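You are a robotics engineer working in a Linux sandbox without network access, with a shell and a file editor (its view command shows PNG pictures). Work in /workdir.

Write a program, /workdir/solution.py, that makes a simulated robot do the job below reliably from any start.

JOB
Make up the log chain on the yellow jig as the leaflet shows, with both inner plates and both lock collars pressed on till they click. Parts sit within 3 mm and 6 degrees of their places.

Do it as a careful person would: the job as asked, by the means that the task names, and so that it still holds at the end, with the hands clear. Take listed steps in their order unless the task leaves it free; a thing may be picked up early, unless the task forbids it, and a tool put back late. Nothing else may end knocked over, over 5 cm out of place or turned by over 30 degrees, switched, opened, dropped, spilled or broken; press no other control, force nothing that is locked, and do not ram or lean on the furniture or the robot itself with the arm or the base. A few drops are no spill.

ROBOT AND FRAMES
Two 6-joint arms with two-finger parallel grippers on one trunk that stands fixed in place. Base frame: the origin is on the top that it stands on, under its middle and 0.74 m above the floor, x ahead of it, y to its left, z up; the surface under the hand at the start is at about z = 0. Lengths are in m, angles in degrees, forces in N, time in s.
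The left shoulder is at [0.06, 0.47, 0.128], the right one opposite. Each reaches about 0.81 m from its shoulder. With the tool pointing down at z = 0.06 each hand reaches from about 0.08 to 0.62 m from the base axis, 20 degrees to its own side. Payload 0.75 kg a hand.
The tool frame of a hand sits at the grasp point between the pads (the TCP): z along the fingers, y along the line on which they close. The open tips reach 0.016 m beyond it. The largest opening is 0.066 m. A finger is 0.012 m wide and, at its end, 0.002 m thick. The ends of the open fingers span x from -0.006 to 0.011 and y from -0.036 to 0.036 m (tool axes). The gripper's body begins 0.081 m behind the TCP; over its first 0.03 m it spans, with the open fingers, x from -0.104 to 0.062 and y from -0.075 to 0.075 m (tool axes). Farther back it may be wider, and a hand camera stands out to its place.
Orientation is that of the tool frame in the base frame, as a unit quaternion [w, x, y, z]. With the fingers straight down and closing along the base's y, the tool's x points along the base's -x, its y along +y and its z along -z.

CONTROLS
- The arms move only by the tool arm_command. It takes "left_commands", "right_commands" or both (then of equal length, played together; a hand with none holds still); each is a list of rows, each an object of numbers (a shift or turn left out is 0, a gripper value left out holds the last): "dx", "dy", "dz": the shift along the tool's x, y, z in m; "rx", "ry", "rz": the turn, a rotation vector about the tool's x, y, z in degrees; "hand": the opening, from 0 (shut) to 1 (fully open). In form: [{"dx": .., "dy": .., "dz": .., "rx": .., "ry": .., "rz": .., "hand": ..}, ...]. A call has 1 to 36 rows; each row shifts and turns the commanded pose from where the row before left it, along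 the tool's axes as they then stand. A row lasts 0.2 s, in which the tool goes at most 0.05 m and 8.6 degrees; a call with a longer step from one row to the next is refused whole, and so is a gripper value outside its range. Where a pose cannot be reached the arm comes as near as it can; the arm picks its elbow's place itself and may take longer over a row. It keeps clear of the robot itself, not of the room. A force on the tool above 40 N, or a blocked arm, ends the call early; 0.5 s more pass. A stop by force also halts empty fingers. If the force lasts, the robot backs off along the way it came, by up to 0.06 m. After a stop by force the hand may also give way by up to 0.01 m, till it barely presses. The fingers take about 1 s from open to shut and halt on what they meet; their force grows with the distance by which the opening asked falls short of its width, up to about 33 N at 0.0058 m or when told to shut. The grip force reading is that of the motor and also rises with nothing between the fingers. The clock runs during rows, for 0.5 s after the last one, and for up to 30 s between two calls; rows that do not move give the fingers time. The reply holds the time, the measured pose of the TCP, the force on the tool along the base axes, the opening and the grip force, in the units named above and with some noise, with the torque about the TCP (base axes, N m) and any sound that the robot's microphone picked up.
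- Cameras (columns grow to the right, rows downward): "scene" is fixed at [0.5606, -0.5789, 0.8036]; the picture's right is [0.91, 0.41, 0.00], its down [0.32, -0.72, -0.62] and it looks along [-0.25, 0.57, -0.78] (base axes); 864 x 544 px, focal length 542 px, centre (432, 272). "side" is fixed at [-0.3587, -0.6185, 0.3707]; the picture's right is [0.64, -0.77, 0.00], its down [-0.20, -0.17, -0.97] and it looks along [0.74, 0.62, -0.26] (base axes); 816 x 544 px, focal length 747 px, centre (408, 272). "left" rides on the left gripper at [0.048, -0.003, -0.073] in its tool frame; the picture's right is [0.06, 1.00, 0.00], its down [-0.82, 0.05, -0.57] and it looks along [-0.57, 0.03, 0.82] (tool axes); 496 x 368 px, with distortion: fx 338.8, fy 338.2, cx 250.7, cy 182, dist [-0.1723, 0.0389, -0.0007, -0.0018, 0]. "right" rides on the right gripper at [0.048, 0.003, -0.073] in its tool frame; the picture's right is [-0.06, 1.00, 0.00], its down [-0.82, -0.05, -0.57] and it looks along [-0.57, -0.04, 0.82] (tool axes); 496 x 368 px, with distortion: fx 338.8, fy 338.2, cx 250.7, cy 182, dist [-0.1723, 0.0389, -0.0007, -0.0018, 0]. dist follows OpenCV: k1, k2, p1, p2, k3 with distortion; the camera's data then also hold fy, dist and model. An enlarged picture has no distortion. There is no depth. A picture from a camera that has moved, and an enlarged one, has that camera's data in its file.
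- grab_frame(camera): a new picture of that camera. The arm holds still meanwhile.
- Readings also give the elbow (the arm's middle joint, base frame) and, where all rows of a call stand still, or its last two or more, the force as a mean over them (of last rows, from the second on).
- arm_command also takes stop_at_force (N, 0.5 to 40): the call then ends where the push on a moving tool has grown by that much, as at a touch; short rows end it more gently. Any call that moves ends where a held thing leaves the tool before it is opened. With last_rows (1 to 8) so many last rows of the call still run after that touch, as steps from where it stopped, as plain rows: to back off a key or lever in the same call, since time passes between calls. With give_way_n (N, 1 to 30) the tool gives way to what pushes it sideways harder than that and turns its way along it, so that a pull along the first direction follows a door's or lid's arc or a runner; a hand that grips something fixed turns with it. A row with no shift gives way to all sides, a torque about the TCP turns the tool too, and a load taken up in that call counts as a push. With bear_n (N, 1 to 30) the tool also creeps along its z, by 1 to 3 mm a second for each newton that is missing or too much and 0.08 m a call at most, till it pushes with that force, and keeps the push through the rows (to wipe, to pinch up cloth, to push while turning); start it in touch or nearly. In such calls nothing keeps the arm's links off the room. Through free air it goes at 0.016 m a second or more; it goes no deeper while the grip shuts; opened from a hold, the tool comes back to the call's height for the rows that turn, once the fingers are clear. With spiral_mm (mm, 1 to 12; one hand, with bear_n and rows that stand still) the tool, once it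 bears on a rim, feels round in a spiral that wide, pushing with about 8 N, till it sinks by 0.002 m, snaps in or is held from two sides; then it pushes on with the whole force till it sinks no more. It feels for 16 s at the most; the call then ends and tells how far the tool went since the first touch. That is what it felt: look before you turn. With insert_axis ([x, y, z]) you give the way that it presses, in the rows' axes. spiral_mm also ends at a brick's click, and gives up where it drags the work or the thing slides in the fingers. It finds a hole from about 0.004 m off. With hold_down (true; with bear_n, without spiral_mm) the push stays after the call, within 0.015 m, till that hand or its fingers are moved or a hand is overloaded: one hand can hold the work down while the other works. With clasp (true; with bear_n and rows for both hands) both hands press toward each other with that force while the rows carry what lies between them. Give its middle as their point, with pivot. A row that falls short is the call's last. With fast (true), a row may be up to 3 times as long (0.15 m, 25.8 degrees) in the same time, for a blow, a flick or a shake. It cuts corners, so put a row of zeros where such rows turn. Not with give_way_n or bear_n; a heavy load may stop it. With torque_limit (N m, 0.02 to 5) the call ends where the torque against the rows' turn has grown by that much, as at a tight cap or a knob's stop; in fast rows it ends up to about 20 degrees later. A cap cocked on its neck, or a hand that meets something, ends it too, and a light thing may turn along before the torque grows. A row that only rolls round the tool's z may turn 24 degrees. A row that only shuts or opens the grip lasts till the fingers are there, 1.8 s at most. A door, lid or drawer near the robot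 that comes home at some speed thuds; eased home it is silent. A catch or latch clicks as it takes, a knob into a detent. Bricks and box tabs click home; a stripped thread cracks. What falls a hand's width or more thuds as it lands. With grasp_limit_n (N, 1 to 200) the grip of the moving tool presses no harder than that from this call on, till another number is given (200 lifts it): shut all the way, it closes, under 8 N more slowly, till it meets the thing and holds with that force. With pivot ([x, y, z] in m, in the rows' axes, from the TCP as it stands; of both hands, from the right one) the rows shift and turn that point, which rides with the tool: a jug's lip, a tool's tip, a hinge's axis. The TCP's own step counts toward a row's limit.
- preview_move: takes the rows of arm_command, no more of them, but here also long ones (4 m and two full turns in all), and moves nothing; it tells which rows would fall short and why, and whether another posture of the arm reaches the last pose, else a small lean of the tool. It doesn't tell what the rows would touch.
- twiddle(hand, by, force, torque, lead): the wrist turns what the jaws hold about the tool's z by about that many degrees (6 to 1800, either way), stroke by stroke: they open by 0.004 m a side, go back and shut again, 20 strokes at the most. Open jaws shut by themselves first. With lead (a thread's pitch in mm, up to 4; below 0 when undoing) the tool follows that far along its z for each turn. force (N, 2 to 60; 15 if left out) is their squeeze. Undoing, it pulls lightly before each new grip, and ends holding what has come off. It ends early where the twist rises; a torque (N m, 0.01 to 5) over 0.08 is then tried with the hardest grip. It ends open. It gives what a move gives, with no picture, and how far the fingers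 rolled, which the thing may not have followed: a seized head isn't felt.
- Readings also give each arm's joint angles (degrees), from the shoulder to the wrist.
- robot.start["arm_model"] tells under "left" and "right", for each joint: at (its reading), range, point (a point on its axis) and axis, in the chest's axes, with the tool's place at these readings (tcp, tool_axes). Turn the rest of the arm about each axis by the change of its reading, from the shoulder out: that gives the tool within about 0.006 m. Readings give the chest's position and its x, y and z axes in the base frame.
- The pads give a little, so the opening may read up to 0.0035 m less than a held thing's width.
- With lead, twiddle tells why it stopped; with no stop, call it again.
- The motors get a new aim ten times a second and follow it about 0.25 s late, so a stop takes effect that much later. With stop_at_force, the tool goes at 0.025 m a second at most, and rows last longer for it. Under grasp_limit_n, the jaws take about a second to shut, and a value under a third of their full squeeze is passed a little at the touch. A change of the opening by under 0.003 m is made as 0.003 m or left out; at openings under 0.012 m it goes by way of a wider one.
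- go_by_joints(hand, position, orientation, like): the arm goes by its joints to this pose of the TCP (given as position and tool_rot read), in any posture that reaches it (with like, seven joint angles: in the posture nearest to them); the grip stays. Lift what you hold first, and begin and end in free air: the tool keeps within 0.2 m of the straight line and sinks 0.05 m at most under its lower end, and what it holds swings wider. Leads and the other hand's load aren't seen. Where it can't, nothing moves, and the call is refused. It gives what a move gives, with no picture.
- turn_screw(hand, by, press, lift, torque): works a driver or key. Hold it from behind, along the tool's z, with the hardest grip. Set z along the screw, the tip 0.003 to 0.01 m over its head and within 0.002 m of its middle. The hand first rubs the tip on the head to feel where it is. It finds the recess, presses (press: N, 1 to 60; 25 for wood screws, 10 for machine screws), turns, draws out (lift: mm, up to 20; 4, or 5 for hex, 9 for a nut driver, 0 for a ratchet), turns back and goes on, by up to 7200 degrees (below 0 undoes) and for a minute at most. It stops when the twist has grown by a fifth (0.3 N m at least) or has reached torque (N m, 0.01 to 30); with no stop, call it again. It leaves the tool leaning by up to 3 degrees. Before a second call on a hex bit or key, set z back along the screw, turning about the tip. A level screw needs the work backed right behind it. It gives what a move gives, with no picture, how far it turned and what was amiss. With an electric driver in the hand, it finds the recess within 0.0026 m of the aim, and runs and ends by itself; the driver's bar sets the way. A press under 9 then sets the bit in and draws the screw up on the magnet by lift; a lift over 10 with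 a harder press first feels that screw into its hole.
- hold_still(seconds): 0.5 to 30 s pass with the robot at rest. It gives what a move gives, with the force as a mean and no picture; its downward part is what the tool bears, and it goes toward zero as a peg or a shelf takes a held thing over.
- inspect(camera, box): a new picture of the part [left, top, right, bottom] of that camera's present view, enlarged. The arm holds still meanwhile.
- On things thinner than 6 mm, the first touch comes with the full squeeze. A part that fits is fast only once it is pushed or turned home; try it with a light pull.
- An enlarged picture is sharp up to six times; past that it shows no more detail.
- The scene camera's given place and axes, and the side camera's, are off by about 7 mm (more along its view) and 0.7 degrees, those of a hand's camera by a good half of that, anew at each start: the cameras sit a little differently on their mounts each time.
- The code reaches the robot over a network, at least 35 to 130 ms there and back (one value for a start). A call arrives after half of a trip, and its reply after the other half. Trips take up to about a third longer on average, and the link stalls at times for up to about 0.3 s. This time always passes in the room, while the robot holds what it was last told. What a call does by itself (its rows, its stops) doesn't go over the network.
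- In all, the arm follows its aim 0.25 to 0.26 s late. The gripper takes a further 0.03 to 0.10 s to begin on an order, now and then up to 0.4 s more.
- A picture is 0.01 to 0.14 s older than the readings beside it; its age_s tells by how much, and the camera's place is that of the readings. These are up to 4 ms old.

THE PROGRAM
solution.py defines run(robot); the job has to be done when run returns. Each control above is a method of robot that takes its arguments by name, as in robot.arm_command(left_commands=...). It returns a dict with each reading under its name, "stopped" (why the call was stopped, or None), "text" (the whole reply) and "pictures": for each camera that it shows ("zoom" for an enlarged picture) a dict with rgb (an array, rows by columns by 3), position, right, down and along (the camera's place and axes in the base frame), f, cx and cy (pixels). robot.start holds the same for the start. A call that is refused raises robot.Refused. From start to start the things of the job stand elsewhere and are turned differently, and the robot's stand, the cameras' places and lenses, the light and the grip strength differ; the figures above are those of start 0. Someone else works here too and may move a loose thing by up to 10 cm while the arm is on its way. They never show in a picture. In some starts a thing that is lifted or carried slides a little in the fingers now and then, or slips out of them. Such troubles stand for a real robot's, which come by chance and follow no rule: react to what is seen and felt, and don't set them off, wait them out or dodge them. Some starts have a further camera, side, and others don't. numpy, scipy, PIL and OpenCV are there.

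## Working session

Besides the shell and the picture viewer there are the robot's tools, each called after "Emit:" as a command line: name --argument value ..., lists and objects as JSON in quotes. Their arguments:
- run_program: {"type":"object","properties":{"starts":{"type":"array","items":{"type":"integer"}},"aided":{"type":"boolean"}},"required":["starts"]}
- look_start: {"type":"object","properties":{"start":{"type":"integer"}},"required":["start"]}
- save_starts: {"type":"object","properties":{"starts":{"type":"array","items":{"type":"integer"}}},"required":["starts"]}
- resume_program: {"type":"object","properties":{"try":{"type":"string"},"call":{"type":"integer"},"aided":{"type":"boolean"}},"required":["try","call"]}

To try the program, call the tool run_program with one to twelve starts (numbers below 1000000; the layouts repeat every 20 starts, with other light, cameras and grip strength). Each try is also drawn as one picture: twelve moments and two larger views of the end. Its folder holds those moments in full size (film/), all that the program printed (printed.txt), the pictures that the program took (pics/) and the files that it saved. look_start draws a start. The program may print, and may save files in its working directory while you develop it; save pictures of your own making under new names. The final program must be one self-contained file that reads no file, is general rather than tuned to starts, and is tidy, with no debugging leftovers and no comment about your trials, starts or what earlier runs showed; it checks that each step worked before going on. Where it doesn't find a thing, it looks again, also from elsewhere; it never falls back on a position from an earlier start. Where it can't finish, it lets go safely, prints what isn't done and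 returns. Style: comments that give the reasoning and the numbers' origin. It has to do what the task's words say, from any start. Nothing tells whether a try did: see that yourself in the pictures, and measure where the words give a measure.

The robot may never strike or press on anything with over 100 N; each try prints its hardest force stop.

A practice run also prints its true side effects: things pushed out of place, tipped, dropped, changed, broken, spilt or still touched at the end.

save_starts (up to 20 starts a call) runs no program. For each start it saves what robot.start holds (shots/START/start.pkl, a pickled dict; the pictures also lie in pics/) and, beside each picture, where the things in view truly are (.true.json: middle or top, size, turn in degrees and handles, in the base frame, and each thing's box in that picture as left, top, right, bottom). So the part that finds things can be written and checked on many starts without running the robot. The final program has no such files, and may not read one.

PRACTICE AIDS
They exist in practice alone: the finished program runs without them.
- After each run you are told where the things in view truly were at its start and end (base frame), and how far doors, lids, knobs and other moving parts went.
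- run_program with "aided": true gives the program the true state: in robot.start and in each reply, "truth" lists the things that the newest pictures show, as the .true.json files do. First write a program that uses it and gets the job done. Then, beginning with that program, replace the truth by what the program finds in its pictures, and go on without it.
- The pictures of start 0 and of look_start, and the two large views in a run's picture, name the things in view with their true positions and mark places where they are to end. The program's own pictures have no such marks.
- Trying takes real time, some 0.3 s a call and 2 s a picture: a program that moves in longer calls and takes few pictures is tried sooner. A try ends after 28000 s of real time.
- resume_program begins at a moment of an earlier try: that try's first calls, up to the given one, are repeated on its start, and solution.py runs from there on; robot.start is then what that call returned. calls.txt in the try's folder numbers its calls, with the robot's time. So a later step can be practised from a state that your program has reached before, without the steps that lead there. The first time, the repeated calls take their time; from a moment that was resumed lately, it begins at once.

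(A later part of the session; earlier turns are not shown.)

```bash
cd /workdir && wc -l src/*.py && cat src/a_geom.py src/b_vision.py
```

```text
    95 src/a_geom.py
   428 src/b_vision.py
    62 src/c_kin.py
   177 src/d_parts.py
   350 src/e_arm.py
   159 src/f_find.py
   225 src/g_bench.py
   209 src/h_plan.py
   336 src/i_job.py
  2041 total
import contextlib
import functools
import itertools
import math
from collections import namedtuple

import cv2
import numpy as np
from scipy.linalg import block_diag
from scipy.spatial import ConvexHull

# Lengths are in mm and angles in radians throughout; the robot's metres and
# degrees are converted where they come in and go out. A pose is a 4x4 matrix.
DEG = math.pi / 180
X, Y, Z = np.eye(3)
DOWN = np.diag([-1.0, 1, -1])            # the tool pointing down, its camera on the robot's side


def turn(vector):
    return cv2.Rodrigues(np.asarray(vector, float))[0]


def turn_of(matrix):
    """The rotation vector of a matrix (Rodrigues rounds tiny turns to zero)."""
    sine = np.array([matrix[2, 1] - matrix[1, 2], matrix[0, 2] - matrix[2, 0],
                     matrix[1, 0] - matrix[0, 1]]) / 2
    if np.linalg.norm(sine) < 1e-3 and np.trace(matrix[:3, :3]) > 0:
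        return sine
    return cv2.Rodrigues(np.ascontiguousarray(matrix[:3, :3]))[0].ravel()


def pose(shift=(0, 0, 0), rotation=(0, 0, 0)):
    """A pose from a shift and a rotation (a matrix or a rotation vector)."""
    result = np.eye(4)
    rotation = np.asarray(rotation, float)
    result[:3, :3] = rotation if rotation.ndim == 2 else turn(rotation)
    result[:3, 3] = shift
    return result


def inverse(t):
    return pose(-t[:3, :3].T @ t[:3, 3], t[:3, :3].T)


def carry(t, points):
    return np.asarray(points, float) @ t[:3, :3].T + t[:3, 3]


def six(t):
    """Shift and rotation vector of a pose, as one vector."""
    return np.r_[t[:3, 3], turn_of(t)]


def unit(v):
    return v / np.maximum(np.linalg.norm(v, axis=-1, keepdims=True), 1e-12)


def heading(v):
    return math.atan2(v[1], v[0])


def nearest_rotation(matrix):
    u, _, v = np.linalg.svd(matrix)
    return u @ v


def quaternion_matrix(q):
    w, v = q[0], np.asarray(q[1:], float)
    return turn(unit(v) * 2 * math.atan2(np.linalg.norm(v), w))


def lifted(t, height):
    return pose(Z * height) @ t


def levelled(t, z, eye=None):
    """A pose made level and brought to a height: straight, or along the line to an eye."""
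    ray = Z if eye is None else eye - t[:3, 3]
    return pose(t[:3, 3] + ray * (z - t[2, 3]) / ray[2], Z * heading(t[:3, 0]))


def apart(a, b):
    """The distance between two points as seen from above."""
    return math.hypot(a[0] - b[0], a[1] - b[1])


def box_round(point, reach):
    return point + reach * np.array(list(itertools.product((-1, 1), (-1, 1), (0,))))


def lean_of(t):
    """How far a frame's z axis is from the vertical, pointing up or down."""
    return math.acos(min(1, abs(t[2, 2])))


class Shape:
    """A rigid thing in its own frame: convex solids with upright round holes
    (to tell what hides what) and the edges that a picture shows of it."""

    def __init__(self):
        self.solids, self.tubes = [], []
        self.points, self.tangents = np.empty((0, 3)), np.empty((0, 3))
        self.corners = np.empty((0, 3))

    def solid(self, corners, holes=()):
        planes = np.unique(ConvexHull(corners).equations.round(4), axis=0)
        middle = corners.mean(axis=0)
        self.solids.append((planes, holes, corners, middle, np.linalg.norm(corners - middle, axis=1).max()))
        self.corners = np.vstack([self.corners, corners])
        self.reach = np.linalg.norm(self.corners, axis=1).max()
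        return self

    def edge(self, line):
        """Sample a polyline about every mm; short ones more densely."""
        line = np.asarray(line, float)
        steps = np.diff(line, axis=0)
        run = np.r_[0, np.cumsum(np.linalg.norm(steps, axis=1))]
        count = max(round(run[-1]), min(48, round(3 * run[-1])))
        at = (np.arange(count) + 0.5) / count * run[-1]
        i = np.searchsorted(run, at) - 1
        self.points = np.vstack([self.points, line[i] + unit(steps[i]) * (at - run[i])[:, None]])
        self.tangents = np.vstack([self.tangents, unit(steps[i])])
        return self

    def loop(self, outline, z):
        return self.edge(raised(np.vstack([outline, outline[:1]]), z))

    def slab(self, outline, bottom, top, holes=()):
        self.solid(np.vstack([raised(outline, bottom), raised(outline, top)]), holes)
        for z in (bottom, top):
            self.loop(outline, z)
            for x, y, radius in holes:
                self.loop(circle(x, y, radius), z)
        return self

    def turned(self, x, radius, bottom, top, bevel, foot_bevel=0, bore=0, bore_bevel=0):
        """A pin or ring round the upright line through (x, 0)."""
        rims = [(radius, bottom + foot_bevel), (radius, top - bevel), (radius - bevel, top)]
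        self.solid(np.vstack([raised(circle(x, 0, r, 20), z) for r, z in rims]), [(x, 0, bore)] if bore else ())
        if bore:
            rims += [(bore + bore_bevel, top), (bore, top - bore_bevel), (bore, bottom + bore_bevel)]
        for r, z in rims:
            self.loop(circle(x, 0, r), z)
        self.tubes.append((x, radius, bottom + foot_bevel, top - bevel))
        return self

    def cloud(self):
        """Points over the shape, for judging clearance: corners, edges and the flanks of round pieces."""
        flanks = [raised(circle(x, 0, radius, 8), z) for x, radius, bottom, top in self.tubes
                  for z in np.arange(bottom, top, 6)]
        points = np.vstack([self.corners, self.points, *flanks])
        return points[np.unique((points // 3).astype(int), axis=0, return_index=True)[1]]

    def edges_from(self, eye):
        """Edge points and tangents, with the flanks of round pieces as seen from the eye."""
        points, tangents = [self.points], [self.tangents]
        for x, radius, bottom, top in self.tubes:
            away = eye[:2] - (x, 0)
            spread = math.acos(min(1, radius / max(np.linalg.norm(away), 1e-6)))
            heights = np.linspace(bottom, top, 26)[1:-1] if top - bottom > 5 else np.empty(0)
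            for angle in (heading(away) - spread, heading(away) + spread):
                points.append(np.outer(heights, Z) + (x + radius * math.cos(angle), radius * math.sin(angle), 0))
                tangents.append(np.tile(Z, (len(heights), 1)))
        return np.vstack(points), np.vstack(tangents)

    def hides(self, points, eye, margin=-0.08):
        """Which of the lines from the points to the eye pass through the shape.
        The solids are taken a hair smaller, so that none hides its own edges."""
        hidden = np.zeros(len(points), bool)
        rays = eye - points
        for planes, holes, _, middle, radius in self.solids:
            share = np.clip(np.sum((middle - points) * rays, axis=1) / np.sum(rays * rays, axis=1), 0, 1)
            near = np.flatnonzero(~hidden & (np.linalg.norm(points + share[:, None] * rays - middle, axis=1)
                                             < radius + max(margin, 0)))
            if not len(near):
                continue
            height = points[near] @ planes[:, :3].T + planes[:, 3] - margin
            slope = rays[near] @ planes[:, :3].T
            slope[np.abs(slope) < 1e-9] = 1e-9
            crossing = -height / slope
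            enter = np.maximum(np.where(slope < 0, crossing, 0).max(axis=1), 0)
            leave = np.minimum(np.where(slope > 0, crossing, 1).min(axis=1), 1)
            hit = enter < leave
            for x, y, bore in holes:
                ends = [np.linalg.norm(points[near, :2] + t[:, None] * rays[near, :2] - (x, y), axis=1)
                        for t in (enter, leave)]
                hit &= np.maximum(*ends) > bore - margin
            hidden[near[hit]] = True
        return hidden


def circle(x, y, radius, sides=48):
    angles = np.arange(sides) * 2 * math.pi / sides
    return np.c_[x + radius * np.cos(angles), y + radius * np.sin(angles)]


def rectangle(x0, x1, y0, y1):
    return np.array([[x0, y0], [x1, y0], [x1, y1], [x0, y1]], float)


def stadium(half_pitch, radius, sides=10):
    angles = np.linspace(-math.pi / 2, math.pi / 2, sides + 1)
    end = np.c_[half_pitch + radius * np.cos(angles), radius * np.sin(angles)]
    return np.vstack([end, -end])


def raised(outline, z):
    return np.c_[outline, np.full(len(outline), float(z))]


def sureness(shift, degrees):
    """The information matrix of a pose with these standard deviations."""
    return np.diag(1 / np.r_[np.ones(3) * shift, np.ones(3) * degrees * DEG] ** 2)


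def level_sureness(shift, degrees):
    """The same for a thing that can only slide and turn on what it lies on."""
    return sureness([shift, shift, 0.01], [0.01, 0.01, degrees])


class Body:
    """A shape at a pose."""

    def __init__(self, shape, at):
        self.shape, self.pose = shape, at

    def hides(self, points, eye, **how):
        back = inverse(self.pose)
        return self.shape.hides(carry(back, points), carry(back, eye), **how)

    def may_hide(self, other, eye):
        """Whether the balls round the two bodies overlap as seen from the eye."""
        rays = [body.pose[:3, 3] - eye for body in (self, other)]
        spread = sum(math.asin(min(1, body.shape.reach / np.linalg.norm(ray))) for body, ray in zip((self, other), rays))
        return spread > 90 * DEG or unit(rays[0]) @ unit(rays[1]) > math.cos(spread)

    def placed(self, points):
        return carry(self.pose, points)

    def distance(self, points, enough):
        """How far the nearest of the points is from the body (a little too low near its corners)."""
        local = carry(inverse(self.pose), points)
        return min((planes[:, :3] @ local.T + planes[:, 3:]).max(axis=0).min(initial=enough)
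                   for planes, *_ in self.shape.solids)


class Room:
    """The bodies that a hand has to keep clear of."""

    def __init__(self, bodies):
        self.cloud = np.vstack([np.empty((0, 3)), *(body.placed(body.shape.cloud) for body in bodies)])
        self.planes, boxes = [], []
        for body in bodies:
            for planes, _, corners, *_ in body.shape.solids:
                self.planes.append(planes @ inverse(body.pose))
                boxes.append([body.placed(corners).min(axis=0), body.placed(corners).max(axis=0)])
        self.boxes = np.reshape(boxes, (-1, 2, 3))

    def clearance(self, bodies, enough=20, floor=0.0):
        """What doesn't rise above the floor is left out: the fingertips may come down on that."""
        least = enough
        for body in bodies:
            points = body.placed(body.shape.cloud)
            low, high = points.min(axis=0) - max(least, 1), points.max(axis=0) + max(least, 1)
            low[2] = max(low[2], floor + 1.2)
            near = np.all((self.boxes[:, 0] < high) & (self.boxes[:, 1] > low), axis=1)
            for planes in itertools.compress(self.planes, near):
                least = min(least, (planes[:, :3] @ points.T + planes[:, 3:]).max(axis=0).min())
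            if near.any():
                least = body.distance(self.cloud[np.all((self.cloud < high) & (self.cloud > low), axis=1)], least)
        return least


def lowest(bodies):
    return min(body.placed(body.shape.corners)[:, 2].min() for body in bodies)


class View:
    """An undistorted picture and the pose of its camera (x right, y down, z along)."""

    def __init__(self, picture, at, table=None):
        self.rgb, self.pose = picture["rgb"], at
        self.table = table                   # the table's colour in this camera
        # Pixel centres lie at half numbers in the camera's data, at whole ones in the array.
        self.f, self.centre = picture["f"], np.array([picture["cx"], picture["cy"]]) - 0.5
        self.size = np.array(self.rgb.shape[1::-1])
        smooth = cv2.GaussianBlur(self.rgb.astype(np.float32), (0, 0), 0.7)
        self.gx = cv2.Sobel(smooth, cv2.CV_32F, 1, 0, scale=1 / 8)
        self.gy = cv2.Sobel(smooth, cv2.CV_32F, 0, 1, scale=1 / 8)
        # Most of a picture is flat, so the median gradient measures its grain.
        self.grain = max(float(np.median(np.linalg.norm(self.gx[::3, ::3], axis=2))), 0.5)
        self.blinds = []                     # bodies that only hide: the fingers
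        self.claimed = np.zeros(self.rgb.shape[:2], np.uint8)        # edges that are accounted for
        self.blurred = {}

    @property
    def eye(self):
        return self.pose[:3, 3]

    def project(self, points):
        local = carry(inverse(self.pose), points)
        return local[..., :2] / np.maximum(local[..., 2:], 1) * self.f + self.centre

    def rays(self, pixels):
        flat = (np.asarray(pixels, float) - self.centre) / self.f
        return np.concatenate([flat, np.ones_like(flat[..., :1])], axis=-1) @ self.pose[:3, :3].T

    def on_level(self, pixels, z):
        rays = self.rays(pixels)
        return self.eye + rays * ((z - self.pose[2, 3]) / rays[..., 2:])

    def from_above(self, corner, size, z, step=1.0):
        """The picture laid on a level: an array indexed [x, y] from that corner on,
        and which of it the camera sees past the fingers."""
        first = carry(inverse(self.pose), [*corner, z])
        local = (first + step * np.arange(size[0])[:, None, None] * self.pose[0, :3]).astype(np.float32) \
            + (step * np.arange(size[1])[:, None] * self.pose[1, :3]).astype(np.float32)
        pixels = local[..., :2] / np.maximum(local[..., 2:], 1) * np.float32(self.f) + self.centre.astype(np.float32)
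        free = np.ones(self.rgb.shape[:2], np.uint8)
        for blind in self.blinds:
            for _, _, corners, *_ in blind.shape.solids:
                outline = cv2.convexHull(self.project(blind.placed(corners)).astype(np.int32))
                cv2.polylines(cv2.fillConvexPoly(free, outline, 0), [outline], True, 0, 5)
        if step not in self.blurred:
            fineness = step * self.f / np.linalg.norm(self.eye - self.on_level(self.centre, 0))
            self.blurred[step] = cv2.GaussianBlur(self.rgb, (0, 0), max(0.6, 0.5 * fineness)).astype(np.float32)
        return (cv2.remap(self.blurred[step], pixels, None, cv2.INTER_LINEAR, borderMode=cv2.BORDER_REPLICATE),
                cv2.remap(free, pixels, None, cv2.INTER_NEAREST) > 0)

    def footprint(self, area, margin=0):
        """The rectangle of an area that a hand's camera sees, without the far and slanting part."""
        corners = self.on_level(np.array([[0, 0], [1, 0], [1, 0.7], [0, 0.7]]) * self.size, 0)[:, :2]
        return np.clip([corners.min(axis=0) - margin, corners.max(axis=0) + margin], *area)

    def table_colour(self, area):
        image, seen = self.from_above(area[0], ((area[1] - area[0]) / 5).astype(int), 0, 5)
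        return np.median(image[seen], axis=0)

    def holds(self, pixels, border=3):
        return np.all((pixels > border) & (pixels < self.size - 1 - border), axis=-1)

    def visible_edges(self, body, scene, spacing=5):
        """Points of the body's edges that the camera can see, about so many pixels
        apart: in the body's frame, in the picture, their normals there, and what
        share they are of those that it would see with nothing in the way."""
        eye = self.eye
        own_eye = carry(inverse(body.pose), eye)
        points, tangents = body.shape.edges_from(own_eye)
        every = max(1, round(spacing * np.linalg.norm(own_eye) / self.f))
        points, tangents = points[::every], tangents[::every]
        facing = ~body.shape.hides(points, own_eye)
        world = body.placed(points)
        pixels = self.project(world)
        seen = np.flatnonzero(facing & self.holds(pixels))
        for other in scene:
            if other is not body and other.may_hide(body, eye):
                seen = seen[~other.hides(world[seen], eye)]
        for blind in self.blinds:
            seen = seen[~blind.hides(world[seen], eye, margin=0.6)]
        along = unit(self.project(carry(body.pose, points[seen] + 0.1 * tangents[seen])) - pixels[seen])
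        return points[seen], pixels[seen], along[:, ::-1] * (1, -1), len(seen) / max(facing.sum(), 1)

    def contrast(self, pixels, normals, reach):
        """How steeply the colour changes across an edge, in units of the grain,
        at each half pixel along its normal."""
        offsets = np.arange(-2 * reach, 2 * reach + 1) / 2
        along = normals[:, ::-1] * (-1, 1)
        line = pixels[:, None] + offsets[:, None] * normals[:, None]
        gx = gy = 0
        for shift in (-2, 0, 2):
            where = (line + shift * along[:, None]).astype(np.float32)
            gx = gx + cv2.remap(self.gx, where, None, cv2.INTER_CUBIC) / 3
            gy = gy + cv2.remap(self.gy, where, None, cv2.INTER_CUBIC) / 3
        across, lengthwise = (np.linalg.norm(gx * d[:, None, :1] + gy * d[:, None, 1:], axis=2)
                              for d in (normals, along))
        return offsets, across / self.grain, lengthwise / self.grain

    def edge_candidates(self, pixels, normals, reach):
        """For each point the four likeliest edges along its normal: offset and weight."""
        offsets, across, lengthwise = self.contrast(pixels, normals, reach)
        before, peak, after = across[:, :-2], across[:, 1:-1], across[:, 2:]
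        found = (peak > before) & (peak >= after)
        where = offsets[1:-1] + 0.25 * (after - before) / np.maximum(2 * peak - before - after, 1e-6) * found
        # An edge counts half at 2.5 grains, and less if it runs across the model's.
        strength = np.maximum(peak - 1.5 * lengthwise[:, 1:-1], 0) * found
        weight = strength ** 3 / (strength ** 3 + 2.5 ** 3)
        best = np.argsort(-weight * np.exp(-(where / reach) ** 2), axis=1)[:, :4]
        return np.take_along_axis(where, best, 1), np.take_along_axis(weight, best, 1)

    def support(self, body, scene):
        """The share of the body's visible edges that the picture shows, and the share that is visible."""
        _, pixels, normals, visible = self.visible_edges(body, scene)
        if len(pixels) < 8:
            return 0.0, 0.0
        where, weight = self.edge_candidates(pixels, normals, 3)
        hits = np.max(weight * np.exp(-0.5 * (where / 0.9) ** 2), axis=1)
        hits *= self.claimed[tuple(np.round(pixels).astype(int).T[::-1])] == 0
        # The four directions count about alike, so long straight sides can't outvote the rest.
        directions = np.round(np.arctan2(*normals.T) / (45 * DEG)).astype(int) % 4
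        counts = np.bincount(directions, minlength=4) + len(hits) / 100
        return float(np.average(np.bincount(directions, hits, 4) / counts, weights=counts ** 0.3)), visible

    def claim(self, body, scene):
        """Put the body's edges down to it, so that they speak for nothing else."""
        for x, y in np.round(self.visible_edges(body, scene, 1)[1]).astype(int).tolist():
            cv2.circle(self.claimed, (x, y), 2, 1, -1)

    def tinted(self, rgb, tint):
        """Which of these colours have the tint: ranges of red over green and of green
        over blue, as logarithms and taken against the table, which undoes the colour cast."""
        chroma = -np.diff(np.log(rgb + 8.0) - np.log(self.table + 8.0))
        return np.all((chroma > np.array(tint)[:, 0]) & (chroma < np.array(tint)[:, 1]), axis=-1) | (rgb[..., 1] > 245)

    def colours(self, points):
        return cv2.remap(self.rgb, self.project(points).astype(np.float32)[None], None, cv2.INTER_LINEAR)[0]


def fit(views, scene, free, used=None, reaches=(8, 3)):
    """Move what is free until the edges of the bodies in `used` (default: the
    scene) lie on the pictures'. `free` maps a body, or a view for its camera,
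    to the information matrix of its present pose. Returns the information
    that the pictures alone gave, six rows for each of `free` in turn."""
    start = {thing: thing.pose.copy() for thing in free}
    columns = {thing: slice(6 * i, 6 * i + 6) for i, thing in enumerate(free)}
    prior = block_diag(*free.values())
    gained = np.zeros_like(prior)
    for reach in reaches:
        found = []
        for view, body in itertools.product(views, scene if used is None else used):
            points, pixels, normals, _ = view.visible_edges(body, scene)
            if not len(points):
                continue
            to_camera = inverse(view.pose) @ body.pose
            local = carry(to_camera, points)
            pull = np.c_[normals, -np.sum(normals * local[:, :2], axis=1) / local[:, 2]] * view.f / local[:, 2:]
            slope = np.zeros((len(points), len(prior)))
            if view in free:
                slope[:, columns[view]] = -np.c_[pull, np.cross(local, pull)]
            if body in free:
                own = pull @ to_camera[:3, :3]
                slope[:, columns[body]] = np.c_[own, np.cross(points, own)]
            found.append((slope, *view.edge_candidates(pixels, normals, reach)))
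        if not found:
            break
        slope, where, weight = map(np.vstack, zip(*found))
        drift = np.concatenate([six(inverse(start[thing]) @ thing.pose) for thing in free])
        step = np.zeros(len(prior))
        # Each point is shared out among its candidates, ever more narrowly.
        for width in np.geomspace(reach / 2, max(0.6, reach / 8), 12):
            share = weight * np.exp(-0.5 * ((where - (slope @ step)[:, None]) / width) ** 2)
            share /= share.sum(axis=1, keepdims=True) + 0.25
            # Neighbouring points err together, so each counts as good to twice the width.
            share /= (2 * width) ** 2
            gained = slope.T @ (slope * share.sum(axis=1)[:, None])
            step = np.linalg.solve(gained + prior, slope.T @ np.sum(share * where, axis=1) - prior @ drift)
        for thing in free:
            thing.pose = thing.pose @ pose(step[columns[thing]][:3], step[columns[thing]][3:])
    return gained


class Sweep:
    """A search for shapes over a rectangle of the table, on a grid of the given step."""

    def __init__(self, view, area, step, margin):
        self.view, self.step, self.margin = view, step, math.ceil(margin / step)
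        self.corner = area[0]
        self.size = np.ceil((area[1] - area[0]) / step).astype(int) + 1
        self.middle = np.r_[area.mean(axis=0), 0]
        self.fields = {}

    def field(self, z):
        """The picture's edges laid on a level, as complex numbers of at most unit size
        at twice their normal's angle: those along a model's edge add up, others cancel."""
        if z not in self.fields:
            image, seen = self.view.from_above(self.corner - self.margin * self.step,
                                               self.size + 2 * self.margin, z, self.step)
            slopes = cv2.Sobel(image, cv2.CV_32F, 0, 1) + 1j * cv2.Sobel(image, cv2.CV_32F, 1, 0)
            field = np.einsum("ijk,ijk->ij", slopes, slopes)
            # An edge counts half where it is three times as steep as the wood's usual grain.
            usual = np.median(np.abs(field[seen][::3])) if seen.any() else 0
            self.fields[z] = (field / (np.abs(field) + 9 * usual + 10) * seen).astype(np.complex64)
        return self.fields[z]

    def match(self, kind, stance):
        """At each place of the grid, the share of the kind's edges that the picture shows."""
        shape = kind.shape
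        eye = self.view.eye - self.middle
        points, tangents = shape.edges_from(carry(inverse(stance), eye))
        every = max(1, len(points) // 100)
        points, tangents = points[::every], tangents[::every]
        seen = ~shape.hides(points, carry(inverse(stance), eye))
        points, tangents = carry(stance, points[seen]), tangents[seen] @ stance[:3, :3].T
        # Points slide along their line of sight on to a few levels.
        rays = (eye - points) / (eye - points)[:, 2:]
        levels = np.round(points[:, 2] / (4 * self.step)) * 4 * self.step
        cells = np.round((points + rays * (levels - points[:, 2])[:, None])[:, :2] / self.step).astype(int)
        along = unit((tangents - rays * tangents[:, 2:])[:, :2])
        weights = -(along @ (1, -1j)).astype(np.complex64) ** 2
        total = np.zeros(self.size, np.complex64)
        # With their mean taken off, the wood's parallel lines score nothing; nor would a rail's.
        weights -= weights.mean() * bool(kind.holds)
        for z, (i, j), weight in zip(levels, np.clip(cells + self.margin, 0, 2 * self.margin), weights):
            total += self.field(z)[i:i + self.size[0], j:j + self.size[1]] * weight
        return total.real / len(points)

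    def candidates(self, kind, stances, count):
        """The best matches that lie apart: score and pose."""
        scores, which = np.zeros(self.size, np.float32), np.zeros(self.size, int)
        for i, stance in enumerate(stances):
            match = self.match(kind, stance)
            which[match > scores] = i
            scores = np.maximum(scores, match)
        if kind.tint:
            image, _ = self.view.from_above(self.corner, self.size, 8, self.step)
            near = cv2.blur(self.view.tinted(image, kind.tint).astype(np.float32), (int(2 * kind.radius / self.step),) * 2)
            scores *= np.minimum(near / 0.12, 1)
        for _ in range(count):
            i, j = np.unravel_index(scores.argmax(), scores.shape)
            if scores[i, j] < 0.2:
                return
            yield pose([*(self.corner + self.step * np.array([i, j])), 0]) @ stances[which[i, j]]
            scores[max(i - 5, 0):i + 6, max(j - 5, 0):j + 6] = 0
```

```bash
cd /workdir && cat src/d_parts.py src/f_find.py
```

```text
# Sizes of the kit, measured in enlarged pictures. Each part's frame has its
# origin in the middle of its underside, x along its length and z up.
HALF_PITCH, PLATE_RADIUS, PLATE = 33.0, 15.8, 4.0
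ENDS = (-HALF_PITCH, HALF_PITCH)
OUTLINE = stadium(HALF_PITCH, PLATE_RADIUS)
SPUR_TIP = 39.8
SPUR = np.array([[22, PLATE_RADIUS], [5, SPUR_TIP], [-5, SPUR_TIP], [-22, PLATE_RADIUS]])
JIG_TOP, RIB_TOP, PAD_TOP, PEG_TOP, RAIL_TOP = 12.0, 15.7, 16.3, 42.6, 12.0
PIN_RADIUS, PIN_TOP, BUSH_RADIUS, BUSH_TOP = 5.45, 57.0, 8.2, 35.0
SHIM_TOP = 2.0


def plate_shape(bore=0):
    return Shape().slab(OUTLINE, 0, PLATE, [(x, 0, bore) for x in ENDS] if bore else ())


def link_shape(radius, top, bevel, bore=0):
    link = plate_shape(bore)
    for x in ENDS:
        link.turned(x, radius, PLATE, top, bevel, 0, bore, bevel)
    return link


def jig_shape():
    jig = Shape().slab(rectangle(-134.4, 134.4, -35.5, 35.5), 0, JIG_TOP)
    for side in (-1, 1):
        jig.slab(rectangle(side * 50.4, side * 119.5, -18.5, 18.5), JIG_TOP, PAD_TOP)
        jig.slab(rectangle(-41.5, 41.5, side * 17.3, side * 21.5), JIG_TOP, RIB_TOP)
        jig.turned(side * 3 * HALF_PITCH, 5.35, PAD_TOP, PEG_TOP, 2)
        for y in (-27, 27):
            jig.loop(circle(side * 125, y, 3.5), JIG_TOP + 1)
    return jig


def rails_shape(length, apart):
    rails = Shape()
    for y in (-apart / 2, apart / 2):
        rails.slab(rectangle(-length / 2, length / 2, y - 4, y + 4), 0, RAIL_TOP)
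        for x in (5 - length / 2, length / 2 - 5):
            rails.loop(circle(x, y, 3.5), RAIL_TOP + 1)
    return rails


def leaflet_shape():
    face = np.array([[0, -210, 0], [0, 210, 0], [193, 210, 265], [193, -210, 265], [0, -210, 0]], float)
    return Shape().solid(np.vstack([face[:4], face[2:4] * (1, 1, 0)])).edge(face)


def stand_shape():
    """A block that holds another job's tools upright: an arbor, a drill and a thumb screw."""
    stand = Shape().slab(rectangle(-20, 130, -20, 20), 0, 35).turned(110, 9, 35, 41, 0.5)
    stand.turned(0, 12, 35, 58, 0.5).turned(0, 16.5, 58, 63.5, 0.5).turned(0, 8, 63.5, 116, 0.5).loop(circle(0, 0, 4), 116)
    return stand.solid(np.vstack([raised(circle(60, 0, 3, 4), z) for z in (35, 114)]))


class Hold:
    """Two opposite sides of a part that the fingertips can pinch: the point midway between
    their top edges, how far apart and how high they are, and how unwelcome the hold is.
    A round one can be pinched from any side, the others only along the part's y."""

    def __init__(self, top, width, height, is_round=False, cost=0.0):
        self.top, self.width, self.height = np.array(top, float), width, height
        self.is_round, self.cost = is_round, cost


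class Kind:
    """A sort of thing to look for. `period` is the turn in degrees after which it looks the
    same (0 if round), and `face` holds points of its top, where its tint is judged. `leans` and
    `sides` are the turns about its x and y with which it may lean on something or lie toppled."""

    def __init__(self, name, count, shape, period, face=(), tint=None, holds=(), leans=(), sides=()):
        self.name, self.count, self.shape, self.period = name, count, shape, period
        self.face, self.tint, self.holds, self.leans, self.sides = np.array(face), tint, holds, leans, sides
        self.centre = (shape.corners.min(axis=0) + shape.corners.max(axis=0)) / 2 * Z
        self.radius = np.linalg.norm(shape.corners[:, :2], axis=1).max()
        self.step = 1.25 if self.radius < 20 else 2.5 if self.radius < 100 else 3.5      # of the search's grid

    def turns(self):
        """The turns about its axis after which it fits the same place again."""
        return [pose(rotation=Z * yaw * DEG) for yaw in range(0, 360, self.period or 15)]

    def stances(self, fallen=False):
        """Poses over the origin in which it may rest: level, or leaning on a rail or the like.
        One that has fallen may also lie on the jig, on the chain or on its side."""
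        yaws = np.arange(0, self.period or 1, min(6, 120 * self.step / self.radius))
        heights = (0, JIG_TOP, 18, 32, 48, 56) if fallen else (0, RAIL_TOP) if self.leans else (0,)
        found = [pose(Z * z, Z * yaw * DEG) for yaw in yaws for z in heights]
        for lean, yaw in itertools.product(self.leans + self.sides * fallen, yaws if self.period else range(0, 360, 20)):
            at = self.grounded(turn(Z * yaw * DEG) @ turn(np.array([*lean, 0]) * DEG))
            found += [lifted(at, z) for z in ((0, JIG_TOP) if fallen else (0,))]
        return found

    def grounded(self, rotation):
        """The pose over the origin in which it touches the table when turned so."""
        at = pose(-rotation @ self.centre, rotation)
        return lifted(at, -lowest([Body(self.shape, at)]))


def ring_kind(name, count, tint, radius, height, bore, bevel, leans=()):
    return Kind(name, count, Shape().turned(0, radius, 0, height, bevel, bevel, bore, bevel), 0,
                raised(circle(0, 0, (radius + bore) / 2, 16), height), tint,
                [Hold(Z * height, 2 * radius, height, is_round=True)], leans, () if leans else ((90, 0),))


def link_kind(name, count, radius, top, bevel, bore=0):
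    """A link is taken by its plate or, where that is hemmed in, by one of its pins."""
    by_a_pin = [Hold((x, 0, top), 2 * radius, top - PLATE, is_round=True, cost=1.5) for x in ENDS]
    return Kind(name, count, link_shape(radius, top, bevel, bore), 180, PLATE_FACE, STEEL, PLATE_HOLDS + by_a_pin,
                sides=((101, 0), (-101, 0)))


# Tints against the wood (see View.tinted), each about twice as wide as what pictures show.
STEEL, BRASS = ((-0.3, 0.05), (-0.5, 0.05)), ((-0.12, 0.25), (0.06, 2))
PAPER = ((-0.3, -0.035), (-0.5, -0.1))
RED, BLUE = ((0.25, 2), (-0.4, 0.3)), ((-2, -0.22), (-2, -0.25))
PLATE_FACE = raised(np.array(list(itertools.product(np.linspace(-20, 20, 7), (-9, 0, 9)))), PLATE)
PLATE_HOLDS = [Hold((x, 0, PLATE), 2 * PLATE_RADIUS, PLATE) for x in (0, -10, 10, -20, 20)]
# The spur plate is taken from its back to the spur's tip, or else beside the spur.
SPUR_HOLDS = [Hold((0, (SPUR_TIP - PLATE_RADIUS) / 2, PLATE), SPUR_TIP + PLATE_RADIUS, PLATE),
              *(Hold((x, 0, PLATE), 2 * PLATE_RADIUS, PLATE) for x in (-30, 30))]
# With one end on a rail a plate slopes by up to 14 degrees, with one side on it by twice that.
SLOPES, ROLLS = ((0, -13), (0, 13)), ((-27, 0), (27, 0))

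PIN_LINK = link_kind("pin link", 1, PIN_RADIUS, PIN_TOP, 1.5)
BUSH_LINK = link_kind("bush link", 2, BUSH_RADIUS, BUSH_TOP, 0.6, 5.9)
ROLLER = ring_kind("roller", 4, STEEL, 14, 26, 9, 1)
INNER_PLATE = Kind("inner plate", 2, plate_shape(8.75), 180, PLATE_FACE, STEEL, PLATE_HOLDS, SLOPES + ROLLS)
SHIM = ring_kind("shim", 2, BRASS, 12.5, SHIM_TOP, 6, 0.6, leans=((18, 0), (35, 0), (52, 0)))
SPUR_PLATE = Kind("spur plate", 1, plate_shape(5.9).slab(SPUR, 0, PLATE), 360, PLATE_FACE, RED, SPUR_HOLDS, SLOPES)
COLLAR = ring_kind("lock collar", 2, BLUE, 10.6, 11, 5.8, 1)
PARTS = (PIN_LINK, BUSH_LINK, ROLLER, INNER_PLATE, SHIM, SPUR_PLATE, COLLAR)

JIG = jig_shape()
LEAFLET = Kind("leaflet", 2, leaflet_shape(), 360, [(3.5, y, 5) for y in range(-200, 201, 20)], PAPER)
FIXTURES = (LEAFLET, Kind("shim rails", 1, rails_shape(110, 15), 180),
            Kind("plate rails", 1, rails_shape(240, 66), 180), Kind("tool stand", 1, stand_shape(), 360))

PINCH = np.array([4.0, 0, 16])           # midway between the fingertips, in the tool frame
TIP_HALF_WIDTH, OPENING = 5.0, 66.0


@functools.lru_cache(maxsize=256)
def finger_shape(gap):
    """Both fingers in the tool frame: wedges, measured at the tip and 35 mm behind it."""
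    tip = np.array([[9.1, 0, 16], [-1, 0, 16], [-1, 1.6, 16], [9.1, 1.6, 16]]) + Y * gap / 2
    middle = np.array([[15.7, 3.8, -19], [-13.8, 3.5, -19], [-14.3, 17, -19], [16, 17.3, -19]]) + Y * gap / 2
    fingers = Shape()
    for mirror in ((1, 1, 1), (1, -1, 1)):
        fingers.solid(np.vstack([tip, 2 * middle - tip]) * mirror).edge(np.vstack([tip, tip[:1]]) * mirror)
        for line in zip(tip * mirror, middle * mirror):
            fingers.edge(line)
    return fingers


def fingertip_height(tool, gap):
    """How high the lowest inner corner of the fingertips is."""
    return carry(tool, PINCH)[2] - abs(tool[2, 0]) * TIP_HALF_WIDTH - abs(tool[2, 1]) * gap / 2


def palm_shape():
    """The gripper's body, as the robot's description gives it, and the camera's housing."""
    body = np.array(list(itertools.product(np.linspace(-104, 62, 7), np.linspace(-75, 75, 6), (-81, -140))))
    camera = np.array(list(itertools.product((30, 55, 80), (-25, 0, 25), (-62, -110))), float)
    return Shape().solid(body).solid(camera)


PALM = palm_shape()


def hand_at(tool, gap):
    return [Body(finger_shape(round(gap, 1)), tool), Body(PALM, tool)]


def column(x, y, radius, top):
    return Body(Shape().solid(np.vstack([raised(circle(0, 0, radius, 10), z) for z in (0, top)])), pose((x, y, 0)))


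class Thing(Body):
    """A part or fixture that pictures have shown."""

    def __init__(self, kind, at):
        super().__init__(kind.shape, at)
        self.kind = kind
        self.score, self.evidence = 0.0, 0.0     # of its best picture, and summed over all
        self.failed_grips, self.relays = [], 0

    @property
    def middle(self):
        return self.placed(self.kind.centre)

    def rating(self, view, scene):
        """From 0 to 1: how well a view bears it out, by edges and by tint."""
        support, visible = view.support(self, scene)
        return support * min(1, visible / 0.6) * min(1, self.tint_share([view], scene) / 0.5)

    def tint_share(self, views, scene):
        if not self.kind.tint:
            return 1.0
        tinted = []
        for view in views:
            face = self.placed(self.kind.face)
            seen = view.holds(view.project(face))
            for other in [*scene, *view.blinds]:
                seen &= other is self or ~other.hides(face, view.eye)
            tinted += list(view.tinted(view.colours(face), self.kind.tint)[seen])
        return np.mean(tinted) if tinted else 0.0

    def align(self, view, scene):
        """Fit it to a view from a first guess that may be off by two steps of the search."""
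        step = self.kind.step * view.f / np.linalg.norm(self.middle - view.eye)      # in pixels
        prior = sureness([4, 4, 3], [0.5, 0.5, 5]) if lean_of(self.pose) < DEG else sureness(4, 7)
        fit([view], scene, {self: prior}, [self], [reach for reach in (24, 12) if reach < 4 * step] + [7, 4, 3])

    def come_to_rest(self, view, scene):
        """Fit it closely: level on the table or a rail if the view bears that out, else leaning."""
        fit([view], scene, {self: sureness(3, 5)}, [self], (7, 4, 3))
        free, support = self.pose, view.support(self, scene)[0]
        height = min((0, RAIL_TOP), key=lambda z: abs(z - self.pose[2, 3]))
        if lean_of(free) < 12 * DEG and abs(height - self.pose[2, 3]) < 4:
            self.pose = levelled(free, height, view.eye)
            fit([view], scene, {self: level_sureness(2, 3)}, [self], (5, 3))
            if view.support(self, scene)[0] > support - 0.07:
                return
        self.pose = free
        # Distance is what one picture tells worst; the table tells it better.
        if lowest([self]) < 3:
            ray = view.eye - self.middle
            self.pose = pose(-ray / ray[2] * lowest([self])) @ free


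def find_yellow_bar(view, yaws):
    """Where a level bar of the jig's size covers the most yellow, or None."""
    corner, step = np.array([0, -450.0]), 3
    image, seen = view.from_above(corner, (200, 300), JIG_TOP, step)
    if not seen.any():
        return None
    yellow = np.log((image[..., :2].mean(axis=2) + 8) / (image[..., 2] + 8))
    # By this measure the jig is 0.3 to 0.5 yellower than the wood.
    yellow = (np.clip((yellow - np.median(yellow[seen]) - 0.17) / 0.1, -1, 1) * seen).astype(np.float32)
    best, found = 0.25, None
    for yaw in yaws:
        outline = carry(pose(rotation=Z * yaw), JIG.corners[:4])[:, 1::-1] / step + 50
        bar = cv2.fillConvexPoly(np.zeros((101, 101), np.float32), (outline * 16).astype(np.int32), 1, 8, 4)
        cover = cv2.filter2D(yellow, -1, bar, borderType=cv2.BORDER_CONSTANT) / bar.sum()
        if cover.max() > best:
            best, cell = cover.max(), np.unravel_index(cover.argmax(), cover.shape)
            found = pose([*(corner + step * np.array(cell)), 0], Z * yaw)
    return found


def find_jig(view, known=None):
    """The jig's pose as this view has it, and the fit's information; None if it isn't seen.
    Its y axis points away from the robot."""
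    yaws = heading(known[:3, 0]) + np.arange(-9, 10, 3) * DEG if known is not None else np.arange(-180, 0, 3) * DEG
    rough = find_yellow_bar(view, yaws)
    best, found = 0.55, None
    # A camera that isn't calibrated yet may be 5 % nearer or farther than it reads.
    for scale in (0, 0.05, -0.05) if rough is not None else ():
        jig = Body(JIG, pose((rough[:3, 3] - view.eye) * scale) @ rough)
        information = fit([view], [jig], {jig: sureness(20, 5)}, reaches=(20, 12, 6, 3))
        support, visible = view.support(jig, [])
        if support > best and visible > 0.35:
            best, found = support, (jig.pose, information)
        if best > 0.72:
            break
    return found


def find_fingers(view, starts):
    """The same for the fingers in their own hand's camera, trying from these shifts."""
    fingers = view.blinds.pop()
    assumed, best, found = fingers.pose, 0.55, None
    for shift in starts:
        fingers.pose = assumed @ pose(shift)
        information = fit([view], [fingers], {fingers: sureness(4, 0.5)}, reaches=(12, 6, 3))
        support = view.support(fingers, [])[0]
        if support > best:
            best, found = support, (fingers.pose, information)
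    fingers.pose = found[0] if found else assumed
    view.blinds.append(fingers)
    return found


def find_fixtures(kind, views, area, jig, scene):
    """The fixtures of a kind, as all the views together show them. The rails and the stand are
    screwed down square to the jig; a leaflet faces the robot, give or take 6 degrees."""
    yaws = range(84, 97, 2) if kind is LEAFLET else range(0, kind.period, 90)
    stances = [pose(rotation=Z * (heading(jig.pose[:3, 0]) + yaw * DEG)) for yaw in yaws]
    guesses = []
    for view in views:
        for at in Sweep(view, view.footprint(area, 120), kind.step, 1.6 * kind.shape.reach).candidates(kind, stances, 4):
            if all(np.abs(at - guess.pose).max() > 4 for guess in guesses):
                guesses.append(Thing(kind, at))
    for guess in guesses:
        near = [view for view in views if view.support(guess, [])[1] > 0.15]
        fit(near, [guess], {guess: level_sureness(6, 2)}, reaches=(12, 7, 4, 3))
        total, weight = 0, 0.15
        for view in near:
            # Far from the jig the views disagree by a mm or two, so each may shift it a little.
            own = Body(kind.shape, guess.pose)
            fit([view], [own], {own: level_sureness(1.5, 0.4)}, reaches=(4, 3))
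            support, visible = view.support(own, scene)
            visible *= min(1, 350 / np.linalg.norm(guess.middle - view.eye)) ** 3
            total, weight = total + support * visible, weight + visible
        guess.score = total / weight * guess.tint_share(near, scene) ** 2
    found = []
    for guess in sorted(guesses, key=lambda guess: -guess.score):
        if guess.score > 0.33 and all(apart(guess.middle, other.middle) > 1.4 * kind.radius for other in found):
            found.append(guess)
    return found[:kind.count]


def find_parts(view, area, known, scene, fallen=None):
    """The parts that a view shows in an area, best first. Those known already need
    less proof, and the kind that has fallen is looked for in more stances."""
    sweeps = {step: Sweep(view, area, step, 26 * step) for step in {kind.step for kind in PARTS}}
    guesses = {Thing(part.kind, part.pose): 0.1 for part in known}
    for kind in PARTS:
        found = sweeps[kind.step].candidates(kind, kind.stances(kind is fallen), kind.count + (6 if kind is fallen else 2))
        guesses.update((Thing(kind, at), 0) for at in found)
    for body in scene:
        view.claim(body, scene + known)
    for guess in guesses:
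        guess.align(view, scene)
        guess.score = guess.rating(view, scene)
    found = []
    for guess in sorted(guesses, key=lambda guess: -guess.score):
        if guess.score > 0.3:
            guess.score = guess.rating(view, scene + found)
        # True parts mostly rate 0.6 to 0.9, chance fits under 0.47.
        if guess.score + guesses[guess] > 0.5:
            found.append(guess)
            view.claim(guess, scene + found)
    return found
```

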